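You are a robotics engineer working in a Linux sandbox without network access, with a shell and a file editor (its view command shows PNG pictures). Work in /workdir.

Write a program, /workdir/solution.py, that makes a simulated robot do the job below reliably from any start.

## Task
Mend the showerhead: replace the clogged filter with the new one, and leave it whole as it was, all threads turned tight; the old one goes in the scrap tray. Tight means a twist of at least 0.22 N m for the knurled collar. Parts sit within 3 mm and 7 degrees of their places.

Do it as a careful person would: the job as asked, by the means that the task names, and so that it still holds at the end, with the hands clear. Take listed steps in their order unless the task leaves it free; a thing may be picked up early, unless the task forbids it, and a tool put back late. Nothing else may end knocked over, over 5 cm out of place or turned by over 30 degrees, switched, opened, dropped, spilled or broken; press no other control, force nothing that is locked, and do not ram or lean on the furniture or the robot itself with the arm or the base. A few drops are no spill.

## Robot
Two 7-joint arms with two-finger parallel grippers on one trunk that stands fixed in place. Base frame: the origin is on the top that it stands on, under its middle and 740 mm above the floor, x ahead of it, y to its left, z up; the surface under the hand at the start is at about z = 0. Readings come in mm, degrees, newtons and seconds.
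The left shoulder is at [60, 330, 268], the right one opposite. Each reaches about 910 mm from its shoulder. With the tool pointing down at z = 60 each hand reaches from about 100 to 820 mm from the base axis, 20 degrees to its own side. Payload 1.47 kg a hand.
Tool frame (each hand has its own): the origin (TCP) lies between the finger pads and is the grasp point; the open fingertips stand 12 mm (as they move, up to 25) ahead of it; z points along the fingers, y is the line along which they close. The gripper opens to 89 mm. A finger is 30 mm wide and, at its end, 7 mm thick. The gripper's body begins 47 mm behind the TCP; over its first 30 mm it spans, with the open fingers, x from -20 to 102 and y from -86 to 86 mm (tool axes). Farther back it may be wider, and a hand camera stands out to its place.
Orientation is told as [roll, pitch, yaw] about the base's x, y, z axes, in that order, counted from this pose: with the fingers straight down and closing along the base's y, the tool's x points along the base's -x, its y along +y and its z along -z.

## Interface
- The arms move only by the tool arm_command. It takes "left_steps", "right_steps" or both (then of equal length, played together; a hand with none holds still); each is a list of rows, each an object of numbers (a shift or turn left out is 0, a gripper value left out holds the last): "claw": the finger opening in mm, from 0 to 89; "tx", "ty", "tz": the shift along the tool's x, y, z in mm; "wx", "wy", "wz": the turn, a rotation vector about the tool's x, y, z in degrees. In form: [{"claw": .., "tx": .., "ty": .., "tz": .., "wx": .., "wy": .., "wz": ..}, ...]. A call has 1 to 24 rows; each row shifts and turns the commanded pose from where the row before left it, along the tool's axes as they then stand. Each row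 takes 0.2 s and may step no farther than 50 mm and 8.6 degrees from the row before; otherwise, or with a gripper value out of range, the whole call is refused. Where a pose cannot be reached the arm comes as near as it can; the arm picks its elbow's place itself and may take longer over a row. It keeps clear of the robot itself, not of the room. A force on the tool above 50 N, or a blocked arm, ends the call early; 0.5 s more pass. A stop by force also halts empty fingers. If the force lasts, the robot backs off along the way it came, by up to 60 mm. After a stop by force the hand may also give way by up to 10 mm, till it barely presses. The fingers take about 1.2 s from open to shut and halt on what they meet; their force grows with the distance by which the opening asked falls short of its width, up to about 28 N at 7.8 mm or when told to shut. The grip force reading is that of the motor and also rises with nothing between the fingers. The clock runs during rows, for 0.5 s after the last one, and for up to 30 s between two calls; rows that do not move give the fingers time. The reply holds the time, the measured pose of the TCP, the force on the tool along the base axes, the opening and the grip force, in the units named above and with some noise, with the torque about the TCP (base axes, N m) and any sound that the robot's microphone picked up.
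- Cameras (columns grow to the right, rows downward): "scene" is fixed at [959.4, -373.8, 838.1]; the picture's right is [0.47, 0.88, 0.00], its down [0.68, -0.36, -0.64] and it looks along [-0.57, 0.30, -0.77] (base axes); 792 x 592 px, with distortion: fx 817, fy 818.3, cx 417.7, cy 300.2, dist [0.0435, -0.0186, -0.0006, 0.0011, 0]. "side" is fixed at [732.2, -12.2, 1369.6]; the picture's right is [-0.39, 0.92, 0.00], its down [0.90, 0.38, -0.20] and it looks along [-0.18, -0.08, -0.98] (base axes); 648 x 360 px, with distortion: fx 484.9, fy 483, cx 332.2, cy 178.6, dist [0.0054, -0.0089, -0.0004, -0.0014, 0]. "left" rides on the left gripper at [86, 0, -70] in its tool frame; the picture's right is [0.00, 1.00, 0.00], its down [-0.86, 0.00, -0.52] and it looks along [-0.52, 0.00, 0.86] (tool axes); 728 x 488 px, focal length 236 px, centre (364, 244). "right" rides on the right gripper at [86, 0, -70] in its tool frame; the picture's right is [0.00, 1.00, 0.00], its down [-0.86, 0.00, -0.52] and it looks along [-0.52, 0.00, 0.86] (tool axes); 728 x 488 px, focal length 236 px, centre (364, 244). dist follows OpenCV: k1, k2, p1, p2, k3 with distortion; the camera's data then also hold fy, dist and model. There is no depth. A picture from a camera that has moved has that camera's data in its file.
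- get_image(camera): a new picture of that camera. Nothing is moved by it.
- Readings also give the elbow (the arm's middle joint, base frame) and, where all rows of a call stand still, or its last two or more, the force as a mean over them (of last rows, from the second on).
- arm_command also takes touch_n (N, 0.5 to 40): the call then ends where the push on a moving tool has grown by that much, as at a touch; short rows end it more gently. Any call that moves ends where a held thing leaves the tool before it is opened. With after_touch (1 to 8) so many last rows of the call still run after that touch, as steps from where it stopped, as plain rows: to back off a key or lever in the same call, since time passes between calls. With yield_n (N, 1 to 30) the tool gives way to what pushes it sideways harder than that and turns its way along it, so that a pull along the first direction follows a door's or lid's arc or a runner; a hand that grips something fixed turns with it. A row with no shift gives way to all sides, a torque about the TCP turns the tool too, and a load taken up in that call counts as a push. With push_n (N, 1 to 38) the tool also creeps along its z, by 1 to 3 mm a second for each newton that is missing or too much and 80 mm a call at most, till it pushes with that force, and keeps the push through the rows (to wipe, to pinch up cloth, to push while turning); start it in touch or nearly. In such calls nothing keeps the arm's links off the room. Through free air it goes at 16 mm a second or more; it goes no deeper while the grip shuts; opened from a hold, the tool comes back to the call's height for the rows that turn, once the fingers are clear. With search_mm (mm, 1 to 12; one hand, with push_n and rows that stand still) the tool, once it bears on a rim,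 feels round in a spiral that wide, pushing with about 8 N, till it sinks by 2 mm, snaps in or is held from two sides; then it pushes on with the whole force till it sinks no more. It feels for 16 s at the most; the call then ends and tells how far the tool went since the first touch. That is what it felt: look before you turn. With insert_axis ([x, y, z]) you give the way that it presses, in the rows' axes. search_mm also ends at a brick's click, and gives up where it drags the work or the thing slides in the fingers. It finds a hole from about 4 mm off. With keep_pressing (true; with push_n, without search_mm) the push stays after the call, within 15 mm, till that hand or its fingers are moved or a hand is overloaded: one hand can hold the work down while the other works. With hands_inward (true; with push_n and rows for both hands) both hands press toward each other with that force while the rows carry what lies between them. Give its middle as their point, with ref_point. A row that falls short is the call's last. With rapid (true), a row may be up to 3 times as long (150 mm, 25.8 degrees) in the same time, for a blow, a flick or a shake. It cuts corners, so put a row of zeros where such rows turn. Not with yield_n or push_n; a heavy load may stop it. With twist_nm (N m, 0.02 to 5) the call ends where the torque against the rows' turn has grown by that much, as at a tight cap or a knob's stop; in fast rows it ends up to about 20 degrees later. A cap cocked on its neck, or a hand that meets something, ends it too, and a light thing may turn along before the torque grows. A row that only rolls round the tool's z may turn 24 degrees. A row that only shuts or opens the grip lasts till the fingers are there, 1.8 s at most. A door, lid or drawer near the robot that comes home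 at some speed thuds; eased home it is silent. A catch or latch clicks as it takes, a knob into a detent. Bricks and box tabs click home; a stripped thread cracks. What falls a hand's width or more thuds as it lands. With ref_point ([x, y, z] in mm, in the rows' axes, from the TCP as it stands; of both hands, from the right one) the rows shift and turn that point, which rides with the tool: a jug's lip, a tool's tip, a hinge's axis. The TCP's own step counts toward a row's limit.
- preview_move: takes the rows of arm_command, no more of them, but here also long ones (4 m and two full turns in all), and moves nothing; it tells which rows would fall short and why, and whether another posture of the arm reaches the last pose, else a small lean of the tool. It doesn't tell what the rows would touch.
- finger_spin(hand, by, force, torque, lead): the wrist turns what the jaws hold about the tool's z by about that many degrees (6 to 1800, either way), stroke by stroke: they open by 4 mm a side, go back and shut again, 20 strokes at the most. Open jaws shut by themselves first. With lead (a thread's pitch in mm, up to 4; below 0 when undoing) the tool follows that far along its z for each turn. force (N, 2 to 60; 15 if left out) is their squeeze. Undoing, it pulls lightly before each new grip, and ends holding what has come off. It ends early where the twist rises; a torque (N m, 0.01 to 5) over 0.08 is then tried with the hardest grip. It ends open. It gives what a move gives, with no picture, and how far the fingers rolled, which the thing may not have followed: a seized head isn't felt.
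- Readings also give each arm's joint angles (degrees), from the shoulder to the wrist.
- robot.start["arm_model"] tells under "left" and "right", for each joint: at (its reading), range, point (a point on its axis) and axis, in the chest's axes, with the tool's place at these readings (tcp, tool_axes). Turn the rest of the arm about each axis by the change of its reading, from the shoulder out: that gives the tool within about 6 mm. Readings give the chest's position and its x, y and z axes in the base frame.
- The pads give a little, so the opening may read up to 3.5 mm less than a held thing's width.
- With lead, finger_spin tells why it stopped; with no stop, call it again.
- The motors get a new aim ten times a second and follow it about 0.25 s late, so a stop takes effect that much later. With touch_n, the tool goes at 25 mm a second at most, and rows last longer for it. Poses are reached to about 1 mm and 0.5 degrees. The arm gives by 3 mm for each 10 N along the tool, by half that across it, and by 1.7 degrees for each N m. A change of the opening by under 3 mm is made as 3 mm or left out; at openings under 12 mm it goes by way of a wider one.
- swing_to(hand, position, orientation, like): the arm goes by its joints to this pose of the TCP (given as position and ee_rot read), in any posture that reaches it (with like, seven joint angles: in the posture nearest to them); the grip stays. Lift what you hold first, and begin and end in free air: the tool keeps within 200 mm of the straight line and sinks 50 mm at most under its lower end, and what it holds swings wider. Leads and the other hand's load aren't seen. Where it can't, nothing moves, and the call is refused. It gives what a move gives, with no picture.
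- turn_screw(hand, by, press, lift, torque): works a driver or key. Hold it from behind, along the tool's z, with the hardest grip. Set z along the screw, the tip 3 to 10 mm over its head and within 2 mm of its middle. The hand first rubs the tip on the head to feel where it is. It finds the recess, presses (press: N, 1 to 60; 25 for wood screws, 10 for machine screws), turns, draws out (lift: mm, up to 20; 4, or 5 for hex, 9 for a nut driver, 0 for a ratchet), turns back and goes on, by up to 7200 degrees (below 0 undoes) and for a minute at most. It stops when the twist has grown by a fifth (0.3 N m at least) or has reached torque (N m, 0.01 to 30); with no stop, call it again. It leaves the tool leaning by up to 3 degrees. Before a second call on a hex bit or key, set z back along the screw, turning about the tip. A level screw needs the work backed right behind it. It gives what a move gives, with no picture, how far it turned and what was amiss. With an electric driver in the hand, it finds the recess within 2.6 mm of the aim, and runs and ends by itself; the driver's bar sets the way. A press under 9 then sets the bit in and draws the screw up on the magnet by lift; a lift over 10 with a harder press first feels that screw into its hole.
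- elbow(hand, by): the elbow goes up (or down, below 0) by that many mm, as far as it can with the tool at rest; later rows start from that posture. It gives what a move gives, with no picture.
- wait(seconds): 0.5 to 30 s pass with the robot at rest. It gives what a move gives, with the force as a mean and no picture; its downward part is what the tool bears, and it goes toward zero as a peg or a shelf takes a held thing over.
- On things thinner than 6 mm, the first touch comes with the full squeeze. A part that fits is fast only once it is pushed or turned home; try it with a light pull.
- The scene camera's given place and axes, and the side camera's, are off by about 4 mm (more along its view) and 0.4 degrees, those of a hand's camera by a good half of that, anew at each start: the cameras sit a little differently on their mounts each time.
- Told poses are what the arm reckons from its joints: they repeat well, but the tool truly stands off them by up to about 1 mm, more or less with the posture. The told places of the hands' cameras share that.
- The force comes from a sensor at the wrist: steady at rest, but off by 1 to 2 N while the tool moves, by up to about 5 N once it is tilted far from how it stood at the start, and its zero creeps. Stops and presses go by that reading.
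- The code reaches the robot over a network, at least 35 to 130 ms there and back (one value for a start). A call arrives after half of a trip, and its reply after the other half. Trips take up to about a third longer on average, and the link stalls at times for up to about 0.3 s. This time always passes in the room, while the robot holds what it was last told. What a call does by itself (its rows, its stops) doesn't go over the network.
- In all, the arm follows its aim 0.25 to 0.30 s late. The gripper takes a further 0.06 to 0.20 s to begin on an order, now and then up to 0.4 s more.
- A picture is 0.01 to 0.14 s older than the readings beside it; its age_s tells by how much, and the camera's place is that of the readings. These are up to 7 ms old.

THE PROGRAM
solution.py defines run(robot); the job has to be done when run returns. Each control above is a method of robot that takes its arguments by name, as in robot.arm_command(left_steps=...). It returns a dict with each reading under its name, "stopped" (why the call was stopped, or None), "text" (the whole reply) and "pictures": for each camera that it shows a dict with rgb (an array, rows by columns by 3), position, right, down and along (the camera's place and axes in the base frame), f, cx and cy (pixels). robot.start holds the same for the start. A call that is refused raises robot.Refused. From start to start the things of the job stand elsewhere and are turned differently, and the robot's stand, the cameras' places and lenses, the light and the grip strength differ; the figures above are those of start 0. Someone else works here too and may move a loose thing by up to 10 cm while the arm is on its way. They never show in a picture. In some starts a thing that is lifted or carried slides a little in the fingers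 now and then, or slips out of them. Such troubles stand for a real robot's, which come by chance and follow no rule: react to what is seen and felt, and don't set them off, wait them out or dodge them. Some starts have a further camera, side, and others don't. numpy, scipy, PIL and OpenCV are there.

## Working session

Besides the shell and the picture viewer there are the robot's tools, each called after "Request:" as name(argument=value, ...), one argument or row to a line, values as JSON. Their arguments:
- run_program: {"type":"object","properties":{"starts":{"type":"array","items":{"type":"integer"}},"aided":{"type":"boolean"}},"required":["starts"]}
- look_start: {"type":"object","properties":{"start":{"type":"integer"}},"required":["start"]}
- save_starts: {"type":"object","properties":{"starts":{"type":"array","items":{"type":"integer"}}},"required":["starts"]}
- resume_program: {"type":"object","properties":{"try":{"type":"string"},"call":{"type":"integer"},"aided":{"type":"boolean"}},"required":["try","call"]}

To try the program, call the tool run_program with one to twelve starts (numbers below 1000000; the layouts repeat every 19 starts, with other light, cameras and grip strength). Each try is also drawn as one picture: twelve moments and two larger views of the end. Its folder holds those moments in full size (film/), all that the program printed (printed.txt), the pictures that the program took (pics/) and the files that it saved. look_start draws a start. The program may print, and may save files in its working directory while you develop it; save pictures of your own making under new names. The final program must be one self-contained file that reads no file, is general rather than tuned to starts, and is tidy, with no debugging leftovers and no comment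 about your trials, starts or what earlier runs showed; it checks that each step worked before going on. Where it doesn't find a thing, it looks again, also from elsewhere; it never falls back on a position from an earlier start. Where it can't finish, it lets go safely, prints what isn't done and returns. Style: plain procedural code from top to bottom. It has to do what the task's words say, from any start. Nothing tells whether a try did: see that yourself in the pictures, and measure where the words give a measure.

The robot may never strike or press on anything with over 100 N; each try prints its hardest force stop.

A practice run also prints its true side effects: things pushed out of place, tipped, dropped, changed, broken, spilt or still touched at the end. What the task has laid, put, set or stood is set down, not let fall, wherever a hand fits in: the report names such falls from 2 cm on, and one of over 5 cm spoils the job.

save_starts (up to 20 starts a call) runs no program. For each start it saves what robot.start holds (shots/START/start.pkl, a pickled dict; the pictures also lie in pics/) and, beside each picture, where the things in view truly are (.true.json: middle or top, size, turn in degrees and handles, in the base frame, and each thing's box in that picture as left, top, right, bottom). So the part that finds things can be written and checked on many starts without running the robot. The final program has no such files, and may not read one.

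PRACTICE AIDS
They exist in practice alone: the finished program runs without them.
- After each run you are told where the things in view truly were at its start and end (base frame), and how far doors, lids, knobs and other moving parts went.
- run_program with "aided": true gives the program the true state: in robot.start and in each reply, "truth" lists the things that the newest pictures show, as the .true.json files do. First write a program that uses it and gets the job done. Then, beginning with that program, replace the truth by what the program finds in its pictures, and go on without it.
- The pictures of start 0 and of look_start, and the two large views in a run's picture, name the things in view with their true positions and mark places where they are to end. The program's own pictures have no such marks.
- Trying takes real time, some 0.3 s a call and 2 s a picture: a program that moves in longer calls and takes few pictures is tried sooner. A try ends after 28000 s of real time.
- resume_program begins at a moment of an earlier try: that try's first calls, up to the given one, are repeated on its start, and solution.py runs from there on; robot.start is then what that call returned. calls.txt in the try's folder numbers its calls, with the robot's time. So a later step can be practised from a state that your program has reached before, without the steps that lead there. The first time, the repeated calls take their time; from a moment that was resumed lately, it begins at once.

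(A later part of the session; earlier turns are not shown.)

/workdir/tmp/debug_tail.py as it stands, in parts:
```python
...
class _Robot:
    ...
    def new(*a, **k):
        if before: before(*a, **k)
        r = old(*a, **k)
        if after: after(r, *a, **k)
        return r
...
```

```bash
cd /workdir && grep -n "def find_tray" -A48 solution.py; grep -n "find_tray\|job.tray =" solution.py; ls runs/061_start409 runs/061_start409/pics | head -150 | tr '\n' ' '
```

```text
558:def find_tray(views, near=(350, 0), reach=800):
559-    layers = [("red", rectangle(60, 45, TRAY_RIM, 12), 0.5), ("red", rectangle(54, 39, 0, 12), 0.5),
560-              ("red", rectangle(70, 55, TRAY_RIM, 12), -0.3), ("red", rectangle(68, 53, 0, 12), -0.3)]
561-    place, score = match(views, layers, near, reach, 16, np.arange(0, 180, 20))
562-    return place if score > 0.3 else None
563-
564-
565-def find_leaflet(views):
566-    inside, outside = np.arange(-200, 201, 25), [-228, 228]
567-    layers = [("mat", np.c_[inside, np.full(len(inside), -LEAFLET_HALF_DEPTH - 14), 0 * inside], 0.25),
568-              ("mat", leaflet_points(inside, [10]), -0.25)]
569-    for z in (10, 70, 135, 200, 255):
570-        layers += [("cream", leaflet_points(inside, [z]), 0.15), ("cream", leaflet_points(outside, [z]), -0.06)]
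571-    place, score = match(views, layers, (200, 0), 750, 30, np.arange(0, 360, 10))
572-    return place if score > 0.35 else None
573-
574-
575-def map_table(views):
576-    """Adds the mat that the views show to what is known of it, and maps how far inside its outline each cell lies."""
577-    job.mat |= top_view(views, "mat", 0, (200, 0), 1100)[1] > 0.6
578-    mat = 1 - grown(1 - job.mat.astype(np.uint8), 8)
579-    labels = cv2.connectedComponents(grown(mat, 40))[1]
580-    own = (labels == np.bincount(labels[mat > 0]).argmax()) & (mat > 0)
581-    table = np.zeros((CELLS, CELLS), np.uint8)
582-    cv2.fillConvexPoly(table, cv2.convexHull(cv2.findNonZero(own.astype(np.uint8))), 1)
583-    within, beyond = (cv2.distanceTransform(area, cv2.DIST_L2, 5) for area in (table, 1 - table))
584-    job.inside = CELL * (within - beyond)
585-
586-
587-def map_obstacles():
588-    """Works out what stands in the way: the leaflet, the wall along the table's edge behind it, and anything tall
589-    that may stand where neither mat nor a known thing was seen."""
590-    heights = stand_heights()
591-    if job.leaflet is not None:
592-        across, back = in_axes_of(job.leaflet, job.cells)
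593-        board = (abs(across) < LEAFLET_HALF_WIDTH + 5) & (abs(back) < LEAFLET_HALF_DEPTH + 4)
594-        slope = np.clip((back + LEAFLET_HALF_DEPTH + 6) * LEAFLET_SLOPE, 0, LEAFLET_TOP + 4)
595-        heights = np.maximum(heights, board * slope).astype(np.float32)
596-        normals = heading(job.leaflet[2] + np.arange(60, 121))
597-        edges = (job.cells[abs(job.inside) < 6] @ normals[:, :2].T).max(0)
598-        nearest = np.argmin(edges - normals @ job.leaflet)
599-        job.wall = np.r_[normals[nearest], edges[nearest]]
600-    parts = [(part.centre, 60) for part in job.parts.values() if part.where == "table"]
601-    for thing, radius in [(job.head, 105), (job.tray, 110)] + parts:
602-        if thing is not None:
603-            job.mat |= np.linalg.norm(job.cells - thing[:2], axis=-1) < radius
604-    explained = job.mat | (grown(heights, 30) > 0) | (job.inside < 0)
605-    clutter = grown(1 - grown(explained.astype(np.uint8), 12), 16) > 0
606-    set_room(np.maximum(heights, CLUTTER_TOP * clutter).astype(np.float32))
558:def find_tray(views, near=(350, 0), reach=800):
992:        job.head, job.tray, job.leaflet = find_head(views), find_tray(views), find_leaflet(views)
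1511:        tray = find_tray([view] + [look(camera) for camera in job.cameras if camera not in SHOULDER], job.tray, 144)
1513:            job.tray = tray
1723:    tray = find_tray(look_around(), job.tray, 144)
1725:        job.tray = tray
1733:    job.hand = job.head = job.tray = job.leaflet = job.wall = None
runs/061_start409: calls.txt film film.png pics printed.txt solution.py  runs/061_start409/pics: 000_left.json 000_left.png 000_right.json 000_right.png 000_scene.json 000_scene.png 000_side.json 000_side.png 011_scene.json 011_scene.png 012_right.json 012_right.png 013_left.json 013_left.png 014_side.json 014_side.png 015_scene.json 015_scene.png 016_right.json 016_right.png 017_left.json 017_left.png 018_side.json 018_side.png 028_right.json 028_right.png 032_right.json 032_right.png 036_right.json 036_right.png 040_right.json 040_right.png 044_right.json 044_right.png 104_right.json 104_right.png 110_right.json 110_right.png 117_right.json 117_right.png 126_right.json 126_right.png 131_right.json 131_right.png 138_right.json 138_right.png 147_right.json 147_right.png 153_right.json 153_right.png 159_right.json 159_right.png 169_right.json 169_right.png 170_scene.json 170_scene.png 171_side.json 171_side.png 175_right.json 175_right.png 176_scene.json 176_scene.png 177_side.json 177_side.png 182_right.json 182_right.png 183_scene.json 183_scene.png 184_side.json 184_side.png 189_right.json 189_right.png 197_right.json 197_right.png 201_right.json 201_right.png 209_right.json 209_right.png 217_right.json 217_right.png 223_right.json 223_right.png 229_right.json 229_right.png 233_right.json 233_right.png 240_right.json 240_right.png 242_right.json 242_right.png 247_right.json 247_right.png 255_right.json 255_right.png 259_right.json 259_right.png 265_right.json 265_right.png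 268_right.json 268_right.png 273_right.json 273_right.png 280_right.json 280_right.png 285_right.json 285_right.png 291_right.json 291_right.png 293_right.json 293_right.png 299_right.json 299_right.png 348_right.json 348_right.png 349_scene.json 349_scene.png 350_right.json 350_right.png 351_left.json 351_left.png 352_side.json 352_side.png 
```

```bash
cd /workdir && sed -n 420,760p solution.py
```

```text
            corners = box_points(np.maximum(low, [-99, -99, -62]), high, 200)
            hide(view, view.tcp + corners @ view.tool.T, True)
        view.nearness[int(view.cy + 0.72 * view.fy):] = 1


def leaflet_points(across, z):
    """Points of the leaflet's slanted board, in its own axes."""
    across, z = (a.ravel() for a in np.meshgrid(across, z))
    return np.stack([across, z / LEAFLET_SLOPE - LEAFLET_HALF_DEPTH, z], -1)


def hide_things(view, subject):
    """Marks what lies behind the leaflet, the showerhead and the parts other than the subject as hidden."""
    if job.leaflet is not None:
        for across in np.arange(-LEAFLET_HALF_WIDTH, LEAFLET_HALF_WIDTH, 70):
            for z in np.arange(0, LEAFLET_TOP, 53):
                tile = leaflet_points([across - 5, across + 75], [z, z + 58])
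                hide(view, tile @ turn(job.leaflet[2]).T + job.leaflet * [1, 1, 0], view.wary)
    if job.head is not None and (subject is None or job.parts[subject].where != "head"):
        hide(view, job.head + np.vstack([ring(34, 10), ring(30, 85), ring(22, 110)]))
    for name, part in job.parts.items():
        in_front = part.where in ("table", "tray", "hand") or (subject, name, part.where) == ("collar", "face", "head")
        if name != subject and in_front:
            centre, axis = part_pose(name)
            hide(view, centre + body_points(name, axis, 3))


def make_view(camera, picture, subject=None):
    """A picture with its camera's data, its colours and edges, and a map of what is hidden in it.

    A wary view is one for a search: in it, a part must show its colour, and the leaflet's pictures do not count.
    """
    rgb = np.asarray(picture["rgb"], np.float32)
    view = SimpleNamespace(
        eye=np.array(picture["position"], float), distortion=picture.get("dist"), colours={},
        axes=np.array([picture["right"], picture["down"], picture["along"]], float),
        fx=float(picture["f"]), fy=float(picture.get("fy", picture["f"])),
        cx=float(picture["cx"]) - 0.5, cy=float(picture["cy"]) - 0.5, rgb=cv2.GaussianBlur(rgb, (0, 0), 0.6),
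        frame=np.ones(rgb.shape[:2], np.float32), nearness=np.zeros(rgb.shape[:2], np.float32),
        wary=subject is None or job.parts[subject].where == "lost")
    if camera in SHOULDER:
        place, axes = job.mount[camera]
        view.tcp, view.tool = np.array(job.reading[camera + "_position"]), view.axes.T @ axes
        view.eye = view.tcp + view.tool @ place

    level = np.log(cv2.GaussianBlur(rgb, (0, 0), 0.9) + 8)
    chroma = level[..., ::2] - level[..., 1:2]
    some, mat = chroma[::4, ::4].reshape(-1, 2), np.array(COLOURS["mat"])
    for within in (0.16, 0.1, 0.08):
        close = np.linalg.norm(some - mat, axis=1) < within
        mat = np.median(some[close], 0) if close.sum() > 200 else mat
    view.chroma = chroma - (mat - COLOURS["mat"]).astype(np.float32)
    view.light = level[..., 1] - np.median(level[::4, ::4, 1].ravel()[close] if close.any() else level)

    red = view.rgb[..., 0]
    view.dark = 1 - red / (cv2.morphologyEx(red, cv2.MORPH_CLOSE, np.ones((11, 11), np.uint8)) + 1)
    gx, gy = (cv2.Sobel(level, cv2.CV_32F, *order) / 8 for order in ((1, 0), (0, 1)))
    xx, yy, xy = (cv2.GaussianBlur(dot(a, b), (0, 0), 0.9) for a, b in ((gx, gx), (gy, gy), (gx, gy)))
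    weak = 0.0006 + 4 * np.median((xx + yy)[::4, ::4].ravel()[close] if close.any() else 0)
    view.edges = np.dstack([xx - yy, 2 * xy]) / (xx + yy + weak)[..., None].astype(np.float32)
    hide_robot(view, camera)
    hide_things(view, subject)
    return view


def look(camera, subject=None):
    return make_view(camera, job.robot.get_image(camera=camera)["pictures"][camera], subject)


def close_look(hand, subject):
    """A picture from a hand's camera, once the arm has come to rest."""
    call("wait", seconds=0.5)
    check_hold(hand)
    return look(hand, subject)


def colour_map(view, colour):
    """How well each pixel fits any shade of a colour, from 0 to 1; with no colour, how much of an edge it shows."""
    if colour is None:
        return np.linalg.norm(view.edges, axis=-1)
    if colour not in view.colours:
        misfit = np.inf
        for shade in np.atleast_2d(COLOURS[colour]).astype(np.float32):
            off, strength = view.chroma - shade, np.linalg.norm(shade)
            along = off @ unit(shade)
            across = (dot(off, off) - along ** 2) / (0.055 + 0.08 * strength) ** 2
            misfit = np.minimum(misfit, across + (along / (0.055 + 0.22 * strength)) ** 2)
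        darkest = {"cream": -0.3, "grey": -1.0}.get(colour, -1.6)
        view.colours[colour] = (np.exp(-misfit / 2) * np.clip((view.light - darkest) / 0.3, 0, 1)).astype(np.float32)
    return view.colours[colour]


def top_view(views, colour, z, near, reach):
    """Maps of a colour at the height z, within reach of a place: its mean over the views, and its highest value."""
    (i0, j0), (i1, j1) = cell_of(np.array(near[:2]) - reach), cell_of(np.array(near[:2]) + reach)
    patch = np.s_[i0:i1 + 1, j0:j1 + 1]
    points = np.dstack([job.cells[patch], np.full_like(job.cells[patch][..., 0], z)])
    total, count, highest = np.zeros((3, CELLS, CELLS), np.float32)
    for view in views:
        pixels, seen = in_sight(view, points)
        value = sample(colour_map(view, colour), pixels) * seen
        total[patch] += value
        count[patch] += seen
        highest[patch] = np.maximum(highest[patch], value)
    return (total + 0.06) / (count + 0.2), highest


def match(views, layers, near, reach, step, yaws):
    """The place (x, y, yaw) where layers of (colour, points at one height, weight) fit best, and their score."""
    size = reach + max(np.abs(points[:, :2]).max() for _, points, _ in layers)
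    maps = {key: top_view(views, *key, near, size)[0] for key in {(colour, p[0, 2]) for colour, p, _ in layers}}
    span = np.arange(-reach, reach + 1, step)
    places = np.stack(np.meshgrid(near[0] + span, near[1] + span, yaws), -1).reshape(-1, 3)
    places = places[map_at(job.inside, places) > 30]
    steps = np.array([step, step, yaws[1] - yaws[0] if len(yaws) > 1 else 0])
    for _ in range(4):
        along, across, scores = heading(places[:, 2]), heading(places[:, 2] + 90), 0
        for colour, points, weight in layers:
            for x, y, z in points:
                scores += weight / len(points) * map_at(maps[colour, z], places + x * along + y * across)
        best = places[np.argsort(-scores)[:12]]
        steps = steps / 2
        places = (best[:, None] + (np.indices((5, 5, 5)).reshape(3, -1).T - 2) * steps).reshape(-1, 3)
    return best[0], scores.max()


def rectangle(half_x, half_y, z, step):
    points = box_points((-half_x, -half_y, -step), (half_x, half_y, step), step)
    return points[points[:, 2] == 0] + z * UP


def find_head(views):
    layers = [("wood", ring(43, PLATE_TOP, 24), 0.4), ("grey", np.vstack([ring(6, 111, 4), ring(15, 111, 8)]), 0.3),
              ("mat", ring(82, 0, 24), 0.3)]
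    place, score = match(views, layers, (350, 0), 800, 10, [0])
    return place * [1, 1, 0] if score > 0.45 else None


def find_tray(views, near=(350, 0), reach=800):
    layers = [("red", rectangle(60, 45, TRAY_RIM, 12), 0.5), ("red", rectangle(54, 39, 0, 12), 0.5),
              ("red", rectangle(70, 55, TRAY_RIM, 12), -0.3), ("red", rectangle(68, 53, 0, 12), -0.3)]
    place, score = match(views, layers, near, reach, 16, np.arange(0, 180, 20))
    return place if score > 0.3 else None


def find_leaflet(views):
    inside, outside = np.arange(-200, 201, 25), [-228, 228]
    layers = [("mat", np.c_[inside, np.full(len(inside), -LEAFLET_HALF_DEPTH - 14), 0 * inside], 0.25),
              ("mat", leaflet_points(inside, [10]), -0.25)]
    for z in (10, 70, 135, 200, 255):
        layers += [("cream", leaflet_points(inside, [z]), 0.15), ("cream", leaflet_points(outside, [z]), -0.06)]
    place, score = match(views, layers, (200, 0), 750, 30, np.arange(0, 360, 10))
    return place if score > 0.35 else None


def map_table(views):
    """Adds the mat that the views show to what is known of it, and maps how far inside its outline each cell lies."""
    job.mat |= top_view(views, "mat", 0, (200, 0), 1100)[1] > 0.6
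    mat = 1 - grown(1 - job.mat.astype(np.uint8), 8)
    labels = cv2.connectedComponents(grown(mat, 40))[1]
    own = (labels == np.bincount(labels[mat > 0]).argmax()) & (mat > 0)
    table = np.zeros((CELLS, CELLS), np.uint8)
    cv2.fillConvexPoly(table, cv2.convexHull(cv2.findNonZero(own.astype(np.uint8))), 1)
    within, beyond = (cv2.distanceTransform(area, cv2.DIST_L2, 5) for area in (table, 1 - table))
    job.inside = CELL * (within - beyond)


def map_obstacles():
    """Works out what stands in the way: the leaflet, the wall along the table's edge behind it, and anything tall
    that may stand where neither mat nor a known thing was seen."""
    heights = stand_heights()
    if job.leaflet is not None:
        across, back = in_axes_of(job.leaflet, job.cells)
        board = (abs(across) < LEAFLET_HALF_WIDTH + 5) & (abs(back) < LEAFLET_HALF_DEPTH + 4)
        slope = np.clip((back + LEAFLET_HALF_DEPTH + 6) * LEAFLET_SLOPE, 0, LEAFLET_TOP + 4)
        heights = np.maximum(heights, board * slope).astype(np.float32)
        normals = heading(job.leaflet[2] + np.arange(60, 121))
        edges = (job.cells[abs(job.inside) < 6] @ normals[:, :2].T).max(0)
        nearest = np.argmin(edges - normals @ job.leaflet)
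        job.wall = np.r_[normals[nearest], edges[nearest]]
    parts = [(part.centre, 60) for part in job.parts.values() if part.where == "table"]
    for thing, radius in [(job.head, 105), (job.tray, 110)] + parts:
        if thing is not None:
            job.mat |= np.linalg.norm(job.cells - thing[:2], axis=-1) < radius
    explained = job.mat | (grown(heights, 30) > 0) | (job.inside < 0)
    clutter = grown(1 - grown(explained.astype(np.uint8), 12), 16) > 0
    set_room(np.maximum(heights, CLUTTER_TOP * clutter).astype(np.float32))


def unhidden(shape, points, eye):
    """Which points of a part, in its own axes, the part itself leaves in sight from the eye."""
    rays = eye - points
    rise = np.where(abs(rays[:, 2]) < 1e-6, 1e-6, rays[:, 2])
    clear = np.ones(len(points), bool)
    for bore, radius, low, high in shape.solids:
        ends = np.sort([(low + 1 - points[:, 2]) / rise, (high - 1 - points[:, 2]) / rise], axis=0).clip(0, 1)
        nearest = np.clip(-dot(points[:, :2], rays[:, :2]) / dot(rays[:, :2], rays[:, :2]), *ends)
        radii = np.linalg.norm(points[:, :2] + np.vstack([nearest, ends])[..., None] * rays[:, :2], axis=-1)
        clear &= (radii.min(0) > radius - 0.5) | (radii.max(0) < bore + 0.3) | (ends[1] <= ends[0])
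    return clear


def outline(name, centre, axis, eye, spacing):
    """What shows of a part: points on its edges, the edges' directions, and points of its colour."""
    shape, frame = SHAPES[name], frame_of(axis, eye - centre)
    eye = (eye - centre) @ frame
    points = [ring(radius, z, int(6.3 * (radius + 5) / spacing)) for radius, z in shape.rings]
    directions = [unit(np.cross(UP, p)) for p in points]
    for _, radius, low, high in shape.solids:
        if eye[0] > radius:
            graze = np.degrees(np.arccos(radius / eye[0]))
            heights = np.arange(low + spacing / 2, high, 2 * spacing)[:, None] * UP
            points += [radius * heading(side * graze) + heights for side in (1, -1)]
            directions += [UP + 0 * heights] * 2
    points, directions = np.vstack(points), np.vstack(directions)
    paint = np.vstack([np.zeros((0, 3))] + [ring(radius, z, 12) for radius, z in shape.paint])
    clear = unhidden(shape, points, eye)
    sunk = job.parts[name].where == "head" and abs(axis[2]) > 0.75
    if sunk and (name != "face" or job.parts["collar"].where == "head"):
        clear &= points[:, 2] * np.sign(axis[2]) > shape.bare
    return points[clear] @ frame.T, directions[clear] @ frame.T, paint[unhidden(shape, paint, eye)] @ frame.T


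def edge_normals(view, points, directions):
    pixels, seen = in_sight(view, points)
    along = unit(project(view, points + 0.1 * directions)[0] - pixels)
    return pixels, along[..., ::-1] * [1, -1], seen


def shows_dots(view, name, centre, axis):
    return bool(SHAPES[name].dots) and angle_between(axis, unit(view.eye - centre)) < 62


def dottedness(view, name, centres, axis):
    """How clearly the circles of dots show on a part's top, from 0 to 1."""
    shape, frame = SHAPES[name], frame_of(axis, view.eye - centres[0])
    on, off = (np.vstack([ring(radius + shift, shape.height / 2, 29) for radius in shape.dots]) @ frame.T
               for shift in (0, -3))
    on, off = (np.minimum(sample(view.dark, project(view, centres[:, None] + p)[0]), 0.4).mean(1) for p in (on, off))
    return np.clip((on - off) / 0.12, 0, 1)


def has_room(name, centres, axis):
    """Whether a loose part could lie at each of the centres without reaching into the showerhead or another part."""
    posts = [(*job.head[:2], 26)] + [(*part.centre[:2], SHAPES[other].radius) for other, part in job.parts.items()
                                     if other != name and part.where == "table" and abs(part.axis[2]) > 0.9]
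    core, posts = min(SHAPES[name].radius, SHAPES[name].height / 2), np.array(posts)
    ends = centres[:, None, :2] + np.outer([-1, 1], axis[:2]) * (SHAPES[name].height / 2 - core)
    return (np.linalg.norm(ends[:, :, None] - posts[:, :2], axis=-1) > posts[:, 2] + core - 3).all((1, 2))


def part_scores(view, name, centres, axis, spacing=4.0):
    """How well the picture shows the part at each of the centres, from 0 to about 1."""
    points, directions, paint = outline(name, centres.mean(0), axis, view.eye, spacing)
    pixels, normals, seen = edge_normals(view, centres[:, None] + points, directions)
    edges, (nx, ny) = sample(view.edges, pixels), np.moveaxis(normals, -1, 0)
    agreement = (edges[..., 0] * (nx * nx - ny * ny) + edges[..., 1] * 2 * nx * ny) * seen
    scores = agreement.sum(1) / np.maximum(seen.sum(1), 0.6 * len(points) + 0.1)
    if "filter" in name and job.parts[name].where != "hand":
        nipple = points @ axis > 22.5
        scores += 0.3 * (agreement - 0.2 * seen)[:, nipple].sum(1) / max(nipple.sum(), 20 / spacing)
    if shows_dots(view, name, centres.mean(0), axis):
        scores = 0.65 * scores + 0.35 * dottedness(view, name, centres, axis)
    if len(paint):
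        pixels, seen = in_sight(view, centres[:, None] + paint)
        coloured = (sample(colour_map(view, SHAPES[name].colour), pixels) * seen).sum(1)
        least = 0.3 if view.wary else 1 if job.parts[name].where == "hand" else 0.7
        scores *= np.clip(least + 1.5 * coloured / np.maximum(seen.sum(1), 0.5 * len(paint)), 0, 1)
    return scores * has_room(name, centres, axis) if view.wary and job.parts[name].where != "head" else scores


def edge_marks(view, name, centre, axis, reach):
    """Points of a part's outline with the pixels of the edges near them, the edges' normals and their weights."""
    points, directions, _ = outline(name, centre, axis, view.eye, 1.5)
    pixels, normals, seen = edge_normals(view, centre + points, directions)
    offsets = np.arange(-reach - 1, reach + 1.1, 0.5)
    profile = sample(view.rgb, pixels[:, None] + offsets[:, None] * normals[:, None])
    slope, offsets = np.linalg.norm(profile[:, 2:] - profile[:, :-2], axis=-1), offsets[1:-1]
    peaks = (slope[:, 1:-1] >= slope[:, :-2]) & (slope[:, 1:-1] > slope[:, 2:])
    merit = peaks * slope[:, 1:-1] / (slope[:, 1:-1] + 10) * np.exp(-(offsets[1:-1] / reach) ** 2)
    rows, best = np.arange(len(points)), merit.argmax(1) + 1
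    before, at, after = (slope[rows, best + i] for i in (-1, 0, 1))
    shift = offsets[best] + np.clip(0.25 * (after - before) / np.maximum(2 * at - before - after, 1e-3), -0.3, 0.3)
    return points, pixels + shift[:, None] * normals, normals, seen * peaks.any(1) * at / (at + 12)


def dot_marks(view, name, centre, axis):
    """The same for the dark dots on the top of the face or the disc, each taken to lie on one of its circles."""
    shape, top = SHAPES[name], centre + axis * SHAPES[name].height / 2
    if not shows_dots(view, name, centre, axis):
        return np.zeros((0, 3)), np.zeros((0, 2)), np.zeros((0, 2)), np.zeros(0)
    rim = project(view, top + ring(shape.dots[-1] + 3) @ frame_of(axis, view.eye - centre).T)[0]
    dark = view.dark * cv2.fillConvexPoly(np.zeros(view.dark.shape, np.uint8), np.int32(np.rint(rim)), 1)
    dark = np.maximum(dark - max(0.15, 0.5 * dark.max()), 0)
    count, labels = cv2.connectedComponents((dark > 0).astype(np.uint8), connectivity=4)
    rows, columns = np.nonzero(dark)
    mass, u, v = (np.bincount(labels[rows, columns], dark[rows, columns] * a, count)[1:] for a in (1, columns, rows))
    pixels = np.c_[u / mass, v / mass]
    rays = np.c_[(pixels - (view.cx, view.cy)) / (view.fx, view.fy), np.ones(len(pixels))] @ view.axes
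    spots = view.eye - top + rays * (dot(top - view.eye, axis) / dot(rays, axis))[:, None]
    off = abs(np.linalg.norm(spots, axis=1)[:, None] - shape.dots)
    points = top + unit(spots) * np.array(shape.dots)[off.argmin(1), None]
    _, normals, seen = edge_normals(view, points, unit(np.cross(axis, spots)))
    return points - centre, pixels, normals, 2.5 * seen * (off.min(1) < 2)


def refine(view, name, centre, axis, give, frame=np.eye(3)):
    """Draws a part's pose onto the picture's edges. give: how far it may shift and turn on the frame's axes."""
    def moved(change):
        change = change * give
        return centre + frame @ change[:3], Rotation.from_rotvec(frame @ change[3:], degrees=True)

    def misfit(change):
        middle, rotation = moved(change)
        off = weights * dot(project(view, middle + rotation.apply(points))[0] - pixels, normals)
        return np.r_[off / np.sqrt(np.sqrt(1 + (off / outlier) ** 4)), 1.5 * change]

    change = np.zeros(6)
    for reach, outlier in ((4, 1.6), (3, 1), (2, 0.6), (2, 0.4)):
        middle, rotation = moved(change)
        pose = view, name, middle, rotation.apply(axis)
        points, pixels, normals, weights = map(np.concatenate, zip(edge_marks(*pose, reach), dot_marks(*pose)))
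        points = rotation.inv().apply(points)
        change = least_squares(misfit, change, max_nfev=8).x
    middle, rotation = moved(change)
    return middle, rotation.apply(axis)


def best_fit(view, name, guesses, give, frame=np.eye(3), near=None, rough=False):
    """Of guesses (centres, axis), the pose that the picture bears out best: (score, centre, axis).

    A pose loses score by turning the part over, and the more so if the view does not show the collar's lip well.
    With near, it also loses by its distance from that point and by any smaller turn. Rough guesses get a second round.
    """
    def scores(centres, axis, spacing):
        turned = angle_between(axis, known)
        loss = overturn * (turned > 120)
        if near is not None:
            loss += 0.006 * np.linalg.norm(centres - near, axis=1) + 0.004 * min(turned, 180 - turned)
        return part_scores(view, name, centres, axis, spacing) - loss
```

```bash
cd /workdir && sed -n 975,1045p solution.py; echo ......; sed -n 1528,1811p solution.py
```

```text
def somewhere(near, reach):
    """A point of the table, picked by chance."""
    places = spread(near * [1, 1, 0], reach, reach / 5)
    return places[np.argmax((map_at(job.inside, places) > 60) + job.dice.random(len(places)))]


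def survey(start):
    """Finds the showerhead, the tray and the leaflet, from as many places as it takes."""
    first = [make_view(camera, picture) for camera, picture in start["pictures"].items()]
    map_table(first)
    job.head, job.leaflet = find_head(first), find_leaflet(first)
    map_obstacles()
    for attempt in range(6):
        for hand, shoulder in SHOULDER.items():
            look_toward(hand, somewhere(shoulder * [6, 0.5, 0], 350) if attempt else shoulder * [2, 0.3, 0])
        views = first + look_around()
        job.head, job.tray, job.leaflet = find_head(views), find_tray(views), find_leaflet(views)
        map_obstacles()
        if job.head is not None and job.tray is not None:
            for name in ("collar", "face", "disc", "old filter"):
                job.parts[name].centre = seat_of(name)
            return
    raise GiveUp(f"the {'showerhead' if job.head is None else 'scrap tray'} was not found")


def seat_of(name):
    return job.head + (job.collar_height if name == "collar" else SHAPES[name].seat) * UP


def over_tray(points):
    along, across = in_axes_of(job.tray, points)
    return (abs(along) < 63) & (abs(across) < 48)


def floor_at(point):
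    """What a part at this point would lie on: (its name, its height)."""
    if over_tray(point):
        return "tray", TRAY_FLOOR
    return "table", PLATE_TOP * (np.linalg.norm((point - job.head)[:2]) < 58)


def tilted(tilts, count):
    return [np.cos(np.radians(t)) * UP + np.sin(np.radians(t)) * h for t in tilts for h in ring(1, 0, count)]


def resting_poses(name, point, reach, step, axes=None):
    """Guesses (centres, axis) for a part on the floor near a point: standing, upside down or lying."""
    axes = axes or [UP] + [-UP] * (name != "disc") + tilted([96 if name == "face" else 90], 16)
    floor = point * [1, 1, 0] + floor_at(point)[1] * UP
    return [(spread(floor + support(name, axis) * UP, reach, step), axis) for axis in axes]


def poses_on_head(name):
    """Guesses for a part on the showerhead: at its seat, and otherwise too high, leaning, across it or upside down."""
    seat = seat_of(name)
    places = np.vstack([spread(seat + z * UP, 9, 3) for z in np.arange(0, 135 - SHAPES[name].seat, 4)])
    crooked = [(places, axis) for axis in [UP] + tilted([15, 30], 8)]
    if "filter" in name:
        across = np.vstack([spread(job.head + z * UP, 18, 3) for z in (94, 98, 102)])
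        crooked += [(across, axis) for axis in tilted([50, 70, 90, 115], 14)]
        crooked += [(spread(seat - z * UP, 3, 1), -UP) for z in (0, 8)]
    return [(spread(seat, 3, 0.75), UP)], crooked


def poses_on_table(name, reach):
    """Guesses for a part within reach of its place: at rest, and otherwise leaning, if anything is there to lean on."""
    centre, leaning = job.parts[name].centre, []
    if map_at(height_map(22, (name,)), spread(centre, 16, 16)).any():
        leaning = resting_poses(name, centre, reach, 3, tilted([18, 40, 62] + [118, 160] * (name != "disc"), 12))
    return resting_poses(name, centre, reach, 2), leaning
......
    let_go(name, where)


def insert(name, pose):
    """Lowers a held part into the showerhead, centred on the part below it, until it is felt to sit or to be caught."""
    part, hand, shape = job.parts[name], job.hand, SHAPES[name]
    below, seat = (None, *STACK)[STACK.index(name)], seat_of(name)[2]
    for shift in np.outer([0, 0, 2, -2], heading(pose[5])):
        hover(name, pose, ((45, 0), (25, 30), (0, 70)))
        if not check_grip(name, close_look(hand, name)):
            break
        if abs(upright_pitch(part.axis) - pose[4]) > 8:
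            raise Trouble(f"the {name} has turned in the fingers")
        if below:
            sight(below, hand, 0)
            if not has_arrived(below, "head"):
                raise Trouble(f"the {below} does not sit in its place")
        mouth = job.parts[below].centre if below else job.head
        floors = [place * [1, 1, 0] + shift + (z - shape.height / 2) * UP
                  for place, z in ((mouth, shape.entry + 5), (job.head, seat - 4))]
        above, home = setting_poses(name, part.centre, part.axis, floors, upright_pitch(part.axis), pose[5:])
        move(hand, raised(above, max(job.aim[hand][2] - above[2], 0)), above, step=10)
        move(hand, raised(above, -12), home, step=2, touch_n=5)
        if part_pose(name)[0][2] < seat + 2.5 or move(hand, raised(job.aim[hand], 10), step=2, touch_n=15):
            return let_go(name, "head")
        rise(hand)
    bring(name, "table")
    raise Trouble(f"the {name} did not go in")


def has_arrived(name, goal):
    """Whether a part is at its goal. One that fell into the tray is still to be set down there, if a hand fits in."""
    part = job.parts[name]
    if part.where == goal == "head":
        return np.linalg.norm(part.centre - seat_of(name)) < 3.5 and angle_between(part.axis, UP) < 7
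    return part.where == goal and not (goal == "tray" and part.fell)


def bring(name, goal):
    """Gets a part to the "table", the "tray" or the "head", by way of the table if it must be taken anew."""
    part = job.parts[name]
    for other in set(map(held_by, SHOULDER)) - {None, name}:
        bring(other, "table")
    for _ in range(5):
        if part.where == "lost":
            search(name)
        if has_arrived(name, goal):
            return
        if name == "collar" and part.where == "head" and part.centre[2] < THREAD_START + 9:
            unscrew()
        elif part.where != "hand":
            pick(name, goal)
        _, where, pose = choose_setting(name, part.hand, part.centre, part.axis, goal, part.yaw)
        if where is None:
            raise Trouble(f"there is no room to put down the {name}")
        if where == "head":
            insert(name, pose)
        else:
            set_down(name, where, pose)
    raise Trouble(f"the {name} does not get to the {goal}")


# ---------------------------------------------------------------- the collar's thread

def turning_pose(yaw, lower=0.0):
    shape = SHAPES["collar"]
    return poses_at(job.head + (job.collar_height + shape.grip + fingertip(shape.width) - lower) * UP, 0, yaw)[0]


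def choose_hand():
    """Picks the hand that works at the showerhead, and the yaws between which it has room to turn the collar."""
    yaws, options = np.arange(0, 360, 10), []
    for hand in SHOULDER:
        job.hand = hand
        poses = np.array([turning_pose(yaw) for yaw in yaws])
        above = np.maximum(*(pose_costs(hand, raised(poses, z), 76, ("head",)) for z in (27, 65)))
        costs = np.maximum(pose_costs(hand, poses, STROKE_OPENING, ("head",)), above)
        errands = sum(min(choose_grasp(name, goal, hands)[0], 80)
                      for name, goal, hands in (("old filter", "tray", [hand]), ("new filter", "head", SHOULDER)))
        cramped = job.wall is not None and job.wall[3] - SHOULDER[hand] @ job.wall[:3] < 200
        costs += abs(wrapped(yaws - bearing(SHOULDER[hand] - job.head))) / 200 + 2 * cramped
        for stroke, penalty in ((120, 0), (90, 4), (60, 10), (40, 20)):
            for i, yaw in enumerate(yaws):
                window = np.roll(costs, -i)[:stroke // 10 + 1]
                options.append((window.max() + window.mean() + penalty + errands / 5, hand, yaw, stroke, above))
    cost, job.hand, yaw, stroke, above = min(options, key=lambda option: option[0])
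    if cost >= BLOCKED:
        look_toward(job.hand, job.head)
        look_around()
        map_obstacles()
        raise Trouble("neither hand has room to turn the collar")
    job.yaws = np.array([yaw, yaw + stroke], float)
    job.view_yaws = [end + way * 10 * np.cumprod(above[(int(end) // 10 + way * np.arange(1, 7)) % 36] < 2.5).sum()
                     for end, way in zip(job.yaws, (-1, 1))]
    for part in job.parts.values():
        part.yaw = job.yaws.mean()


def reach_collar(yaw):
    pose = turning_pose(yaw)
    set_jaws(job.hand, STROKE_OPENING)
    travel(job.hand, raised(pose, 55), pose)
    if move(job.hand, pose, step=5, touch_n=6):
        raise Trouble("the fingers met something on the way to the collar")


def grip_collar(yaw):
    """Opens the jaws around the collar, turns them to a yaw and shuts them. Gives the twist read while open."""
    move(job.hand, turning_pose(yaw), claw=STROKE_OPENING)
    rest = job.reading[job.hand + "_torque"][2]
    if abs(set_jaws(job.hand, 0) - SHAPES["collar"].width) > 4:
        lose("collar", "was not between the jaws")
    return rest


def unscrew():
    """Undoes the collar stroke by stroke until a light pull lifts it, and keeps it in the hand."""
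    (low, high), hand, collar = job.yaws, job.hand, job.parts["collar"]
    rise_per_stroke = THREAD_PITCH * (high - low) / 360
    reach_collar(low)
    for _ in range(int(2600 / (high - low))):
        grip_collar(low)
        job.collar_height = min(job.collar_height + rise_per_stroke, THREAD_START)
        move(hand, turning_pose(high))
        if job.collar_height > THREAD_START - 1 and not move(hand, turning_pose(high, -10), step=2, touch_n=5):
            shape = SHAPES["collar"]
            collar.where, collar.hand, collar.width, collar.yaw, collar.by_ends = "hand", hand, shape.width, high, False
            collar.centre, collar.axis = (fingertip(shape.width) + shape.grip) * UP, -UP
            job.collar_height = THREAD_START
            return rise(hand)
    raise Trouble("the collar does not come off")


def screw_on():
    """Turns the collar down until the twist rises, then tightens it in small steps, reading the twist after each."""
    (low, high), hand = job.yaws, job.hand
    reach_collar(high)
    for _ in range(int(1900 / (high - low))):
        grip_collar(high)
        end = turning_pose(low, 1 + THREAD_PITCH * (high - low) / 360)
        stopped = move(hand, turning_pose(high, 1), end, twist_nm=0.28)
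        descent = THREAD_PITCH * wrapped(high - job.aim[hand][5]) / 360
        job.collar_height = max(job.collar_height - descent, SHAPES["collar"].seat)
        job.parts["collar"].centre = seat_of("collar")
        if stopped:
            break
    rest, twists = grip_collar(high), [0, 0]
    for yaw in np.arange(high - 3, low, -3):
        move(hand, turning_pose(yaw))
        twists.append(abs(job.reading[hand + "_torque"][2] - rest))
        if min(twists[-2:]) > TIGHT:
            break
    set_jaws(hand, STROKE_OPENING)
    rise(hand)
    return sorted(twists)[-2]


def collar_is_down():
    """Whether the collar has made all the turns of its thread, or else is seen where it sat at first."""
    seat = SHAPES["collar"].seat
    places = job.head + np.outer(np.arange(seat - 3, THREAD_START + 3, 0.5), UP)
    score, centre, _ = best_fit(close_look(job.hand, "collar"), "collar", [(places, UP)], (0.5, 0.5, 3, 1, 1, 1))
    return job.collar_height < seat + 1 or score > 0.35 and centre[2] < seat + 2


def put_together():
    """Puts the parts in from the bottom up and tightens the collar. Those above a part that is amiss go aside first."""
    for i, name in enumerate(STACK):
        if not has_arrived(name, "head"):
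            for upper in STACK[:i:-1]:
                if job.parts[upper].where == "head":
                    bring(upper, "table")
            bring(name, "head")
    twist = screw_on()
    if twist < 0.3 or not collar_is_down():
        unscrew()
        raise Trouble("the collar did not get tight on its seat")
    print(f"The collar is tightened with {twist:.2f} N m.")


# ---------------------------------------------------------------- the job

def discard():
    """Gets the clogged filter into the tray. If it is lost on the way and does not show, that is put off."""
    part = job.parts["old filter"]
    try:
        bring("old filter", "tray")
    except GiveUp:
        if part.where != "lost":
            raise
        part.searches = 0


def check_tray():
    """Makes sure that the clogged filter is in the scrap tray, which may have been moved since."""
    tray = find_tray(look_around(), job.tray, 144)
    if job.parts["old filter"].where == "tray" and tray is not None and np.linalg.norm((tray - job.tray)[:2]) > 25:
        job.tray = tray
        lose("old filter", "may have been moved with the scrap tray")
    bring("old filter", "tray")


def begin(robot, start):
    vars(job).clear()
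    job.robot, job.reading, job.dice, job.doubt = robot, dict(start), np.random.default_rng(0), 0
    job.hand = job.head = job.tray = job.leaflet = job.wall = None
    job.collar_height = SHAPES["collar"].seat
    job.parts = {name: SimpleNamespace(where="head", centre=None, axis=UP, yaw=0, by_ends=False, fell=False, misses=[],
                                       searches=0) for name in SHAPES}
    job.parts["new filter"].where = "lost"
    job.cells, job.mat, job.spoiled = cell_centres(), np.zeros((CELLS, CELLS), bool), []
    job.cameras, job.aim, job.mount, job.unreached = list(start["pictures"]), {}, {}, {"left": [], "right": []}
    for hand in SHOULDER:
        pose, picture = tool_pose(hand), start["pictures"][hand]
        axes = np.array([picture["right"], picture["down"], picture["along"]])
        job.mount[hand] = (picture["position"] - pose[:3]) @ tool_axes(pose), axes @ tool_axes(pose)
        job.aim[hand] = pose


def get_clear():
    """Opens empty jaws that are shut on something, and takes both hands up from the parts."""
    for hand in SHOULDER:
        if not held_by(hand) and job.reading[hand + "_finger_force"] > 8 and job.reading[hand + "_width"] > 4:
            set_jaws(hand, min(job.reading[hand + "_width"] + 12, 89))
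        if job.head is not None:
            rise(hand)


def persist(tries, step, *arguments):
    """Does a step, and after any trouble gets clear and does it again, each time less bound to its first choices."""
    for attempt in range(tries):
        job.doubt = attempt / 2
        try:
            if attempt:
                get_clear()
            return step(*arguments)
        except Trouble as trouble:
            print(f"Trouble: {trouble}.")
            reason = trouble
    raise GiveUp(reason)


def withdraw():
    """Sets down what a hand still holds, and takes both hands high up."""
    for hand in SHOULDER:
        name = held_by(hand)
        try:
            if name:
                persist(3, bring, name, "table")
        except GiveUp:
            if held_by(hand):
                leave(name, "lost")
                move(hand, raised(job.aim[hand], -job.aim[hand][2]), step=5, touch_n=4)
                set_jaws(hand, opening_for(name))
    persist(3, get_clear)
    for hand in SHOULDER:
        if job.aim[hand][2] < 280:
            look_toward(hand, job.head)


def run(robot):
    begin(robot, robot.start)
    steps = [("finding the showerhead and the tray", 1, survey, robot.start),
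             ("finding the new filter", 3, search, "new filter"),
             ("choosing a hand", 4, choose_hand),
             ("measuring the showerhead", 3, calibrate),
             ("taking the collar off", 15, bring, "collar", "table"),
             ("taking the spray face off", 15, bring, "face", "table"),
             ("taking the diffuser disc off", 15, bring, "disc", "table"),
             ("taking the clogged filter out", 15, discard),
             ("putting the showerhead together with the new filter", 30, put_together),
             ("getting the clogged filter into the scrap tray", 10, check_tray)]
    try:
        while steps:
            persist(*steps[0][1:])
            steps.pop(0)
    except Exception as reason:
        print(f"Stopped: {reason}. Not done: {'; '.join(step[0] for step in steps)}.")
    try:
        withdraw()
    except Exception as reason:
        print(f"The hands are not clear: {reason}.")
    if not steps:
        print("The new filter is in, the showerhead is whole and tight, and the clogged filter is in the scrap tray.")
```

```bash
cd /workdir && sed -n 158,192p runs/061_start409/calls.txt | cut -c1-200; cat runs/061_start409/pics/169_right.json | head -60; ls tmp | tr '\n' ' '
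```

```text
158 299.4 s arm_command
159 300.6 s wait
160 300.6 s get_image
161 303.3 s arm_command
162 304.9 s arm_command
163 305.8 s preview_move
164 309.6 s arm_command
165 310.6 s elbow
166 311.6 s wait
167 311.6 s get_image
168 313.9 s arm_command
169 316.3 s arm_command
170 317.4 s wait
171 317.4 s get_image
172 319.3 s arm_command
173 320.9 s arm_command
174 321.9 s elbow
175 322.8 s preview_move
176 325.6 s arm_command
177 326.7 s wait
178 326.7 s get_image
179 330.9 s arm_command
180 332.9 s arm_command
181 334.4 s arm_command
182 335.6 s arm_command
183 336.5 s preview_move
184 337.9 s arm_command
185 338.9 s wait
186 339.0 s get_image
187 343.3 s arm_command
188 348.6 s arm_command
189 349.8 s arm_command
190 350.9 s wait
191 350.9 s get_image
192 352.5 s arm_command
{"position": [722.4, -85.4, 209.1], "right": [0.6396, -0.7688, 0.0004], "down": [-0.6578, -0.547, 0.5177], "along": [-0.3978, -0.3313, -0.8555], "f": 235.8, "cx": 364.0, "cy": 244.0, "age_s": 0.049}a.png a.txt b.png b.txt bad0.pkl bad1.pkl build.sh cal1.txt debug_tail.py dev.py drop_tail.py e1.py e10.py e2.py e3.py e4.py e5.py e55.py e56.py e6.py e7.py e8.py e9.py ed.py exp_keep.py exp_mount.py exp_round.py final_candidate.py final_candidate2.py final_candidate3.py g1.py g2.py g3.py g4.py geo.py lib.py log.sh m.py m0.png m1.png m100.png m2.png m3.png mc0.py mc1.py mc2.py mc3.py mc4.py mc_0.txt mc_1.txt mk_resume.py mont.py noside_tail.py o.png o1.txt o2.txt regA1.pkl regA2.pkl regB1.pkl regB2.pkl regC1.pkl regD1.pkl regD2.pkl regE1.pkl regE2.pkl rep.py resume_tail.py s.sh slip_tail.py src src_bak_054 src_before_posts stat_sight.py stop_tail.py t_38.py t_48.py t_arm.py t_cal.py t_cmp.py t_col.py t_col2.py t_col3.py t_crop.py t_dims.py t_dims2.py t_disc.py t_elb.py t_elb2.py t_f16.py t_first.py t_fit.py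 t_flip.py t_grip.py t_h.py t_hand.py t_hard.py t_inhand.py t_kin.py t_mask.py t_moved.py t_nip.py t_nip2.py t_one.py t_place.py t_plan.py t_pres.py t_pull.py t_r34.py t_real.py t_reg.py t_reg2.py t_s.py t_show.py t_sight.py t_slide.py t_start.py t_tcp.py t_wall.py t_why.py t_x.py v.sh w.sh want.pkl 
```

```bash
cd /workdir && python3 - <<'EOF'
from PIL import Image
import glob
d='runs/061_start409/pics/'
rows=[['169_right','170_scene','171_side'],['175_right','176_scene','177_side'],['182_right','183_scene','184_side']]
W,H=520,360
im=Image.new('RGB',(W*3,H*3))
for r,row in enumerate(rows):
    for c,n in enumerate(row):
        p=Image.open(d+n+'.png').convert('RGB'); p.thumbnail((W,H)); im.paste(p,(c*W,r*H))
im.save('tmp/tray409.png')
EOF
cat tmp/debug_tail.py | head -120
```

```text
# ================================================================ development logging only
import time as _time, builtins as _bi
_LOG = []
def print(*a):
    _LOG.append(" ".join(map(str, a)))
    if str(a[0]).startswith(("Stopped", "The ", "END")): _bi.print(*a)
_NAMES = {"collar": "knurled collar", "face": "spray face", "disc": "diffuser disc", "old filter": "clogged filter", "new filter": "new filter"}
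_D = SimpleNamespace(truth=[], pics=0, calls=0, score=0, t=0)
def _true(name):
    for t in _D.truth:
        if t["name"] == _NAMES[name]: return t
def _tt(name):
    t = _true(name)
    return "" if t is None else f"TRUE {t['centre']} tilt {t['tilt']} yaw {t['yaw']}"
def _f(v, n=1): return np.round(np.asarray(v, float), n).tolist()
class _Robot:
    def __init__(self, robot): self._r = robot; self.start = robot.start; self.Refused = robot.Refused
    def __getattr__(self, name):
        def call(**k):
            r = getattr(self._r, name)(**k); _D.calls += 1; _D.t = r.get("t", _D.t)
            if name == "get_image": _D.pics += 1; _D.truth = r.get("truth", [])
            if name == "preview_move" and "every row" not in r["text"]: print("      preview:", r["text"][:300].replace("\n", " "))
            ex = {k: v for k, v in r.items() if not k.startswith(("left_", "right_", "chest", "text", "truth", "pictures", "stopped", "t")) and "allow" not in k and "stops so far" not in k}
            if ex and name not in ("preview_move", "elbow") and "as much as was asked" not in str(ex): print("      extra:", name, str(ex)[:300])
            return r
        return call
def _wrap(fn, before=None, after=None):
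    old = globals()[fn]
    def new(*a, **k):
        if before: before(*a, **k)
        r = old(*a, **k)
        if after: after(r, *a, **k)
        return r
    new.__name__ = fn; globals()[fn] = new
def _tag(): return f"[c{_D.calls} p{_D.pics} t{_D.t:.0f}]"
def _bf(r, *a, **k): _D.scores = getattr(_D, "scores", []) + [round(float(r[0]), 2)]
_wrap("best_fit", after=_bf)
def _sc():
    s, _D.scores = getattr(_D, "scores", []), []
    return s
def _s0(*a, **k): _sc()
def _sight(r, name, hand, reach, least=0):
    p = job.parts[name]; print("   sight", _tag(), name, hand, _sc(), p.where, _f(p.centre), _f(p.axis, 2), _tt(name))
_wrap("sight", _s0, _sight)
_wrap("lose", lambda name, why: print("   LOSE", _tag(), name, why, _sc(), _f(job.parts[name].centre), _tt(name)))
def _cg0(name, view): _sc(); _D.prev = job.parts[name].centre.copy(), job.parts[name].axis.copy()
def _cg(r, name, view):
    p = job.parts[name]; print("   grip ", _tag(), name, _sc(), "in hand", _f(p.centre), round(upright_pitch(p.axis), 1), "change", _f(p.centre - _D.prev[0]), "->", _f(part_pose(name)[0]), _tt(name))
_wrap("check_grip", _cg0, _cg)
_wrap("persist", lambda n, step, *a: print("==", _tag(), step.__name__, [x for x in a if isinstance(x, str)], "cpu", round(_time.process_time())))
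_wrap("travel", after=lambda r, hand, goal, then=None: print("   travel", _tag(), hand, _f(goal, 0), "off", _f(tool_pose(hand) - job.aim[hand]), "j", _f(job.reading[hand + "_joint angles"], 0), "elb", round(np.linalg.norm(job.reading[hand + "_elbow"] - arm_model(hand, job.aim[hand][None])[0][0, 0, :3]))))
_wrap("make_way", after=lambda r, hand, path: print("   make_way", hand, _f(job.aim[hand], 0), "j", _f(job.reading[hand + "_joint angles"], 0), "elb", job.reading[hand + "_elbow"]))
_wrap("choose_hand", after=lambda r: print("   hand", job.hand, job.yaws, _f(job.view_yaws)))
_wrap("survey", after=lambda r, s: print("   head", _f(job.head), "tray", _f(job.tray), "leaflet", None if job.leaflet is None else _f(job.leaflet), job.cameras))
_wrap("calibrate", _s0, lambda r: print("   head", _f(job.head), "error", _f(job.mount[job.hand][0], 2), _sc(), _tt("face")))
_wrap("spot_part", after=lambda r, name, v, near: print("   spot", _tag(), name, round(float(r[0]), 2), r[1] is not None and (_f(r[1]), _f(r[2], 2))))
def _mv(r, hand, *c, **k):
    if k.get("touch_n") or (k.get("twist_nm") and r):
        n = held_by(hand)
        print("      move", _tag(), r, _f(tool_pose(hand)), "goal", _f(c[-1]), "F", job.reading[hand + "_wrist_force"], "T", job.reading[hand + "_torque"], "w", job.reading[hand + "_width"], _f(part_pose(n)[0]) if n else "")
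_wrap("move", after=_mv)
import pickle as _pickle, copy as _copy
_D.cases = []
def _case(r, hand, subject):
    state = {k: _copy.deepcopy(getattr(job, k, None)) for k in ("parts", "head", "tray", "leaflet", "mount", "aim", "collar_height", "hand")}
    state["reading"] = {k: v for k, v in job.reading.items() if k.startswith(("left_", "right_"))}
    _D.cases.append(dict(pic=_D.pics, hand=hand, subject=subject, state=state, truth=_D.truth))
_wrap("close_look", after=_case)
_wrap("collar_is_down", _s0, lambda r: print("   down", r, _sc(), job.collar_height, _D.last[1].round(1), _tt("collar"), _tt("face")))
_wrap("best_fit", after=lambda r, *a, **k: setattr(_D, "last", r))
_wrap("grip_collar", after=lambda r, yaw: print("      stroke", _tag(), _f(tool_pose(job.hand)), "aim", _f(job.aim[job.hand][:3]), "F", job.reading[job.hand + "_wrist_force"], "w", job.reading[job.hand + "_width"]) if getattr(_D, "strokes", 0) else 0)
_run = run
def run(robot):
    try:
        _run(_Robot(robot))
    finally:
        print("END", _tag(), "cpu", round(_time.process_time()))
        _pickle.dump(_D.cases, open("cases.pkl", "wb"))
        open("log.txt", "w").write("\n".join(_LOG) + "\n")
_wrap("find_tray", after=lambda r, *a, **k: print("   tray", _tag(), None if r is None else _f(r), "was", None if job.tray is None else _f(job.tray), [t.get("top") for t in _D.truth if t["name"] == "scrap tray"]))
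import traceback as _tb
_persist0 = persist
def persist(*a):
    try: return _persist0(*a)
    except (GiveUp, Trouble): raise
    except Exception:
        print("Traceback", _tb.format_exc()); raise
def _fo(hand, route):
    name = held_by(hand); w = job.reading[hand + "_width"]; pose = job.aim[hand]
    low = lowest_finger(pose, w); load = None
    if name:
        c, a = part_pose(name); low = min(low, c[2] - support(name, a)); load = job.parts[name].centre + body_points(name, job.parts[name].axis)
    if job.head is None: return
    costs = pose_costs(hand, between(route, 10, 5), w, load=load)
    if low < clear_height(pose) - 5 or costs.max() >= 5:
        print("   ROUTE not clear?", _tag(), hand, name, "low", round(float(low)), "blocked", int((costs >= BLOCKED).sum()), "max", _f(costs[costs < BLOCKED].max(initial=0)), [_f(p, 0) for p in route])
_wrap("follow", _fo)
_wrap("pull_out", lambda n: print("   spot PULL", _tag(), n, _f(job.parts[n].centre), _f(job.parts[n].axis, 2)), lambda r, n: print("   spot PULLED", _tag(), r, _f(job.parts[n].centre), _f(job.parts[n].axis, 2), _tt(n)))
def _dump(n):
    _D.dumps = getattr(_D, "dumps", 0) + 1
    if _D.dumps <= 3: _pickle.dump({k: v for k, v in vars(job).items() if k != "robot"}, open(f"pull{_D.dumps}.pkl", "wb"))
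_wrap("choose_slide", _dump)
```

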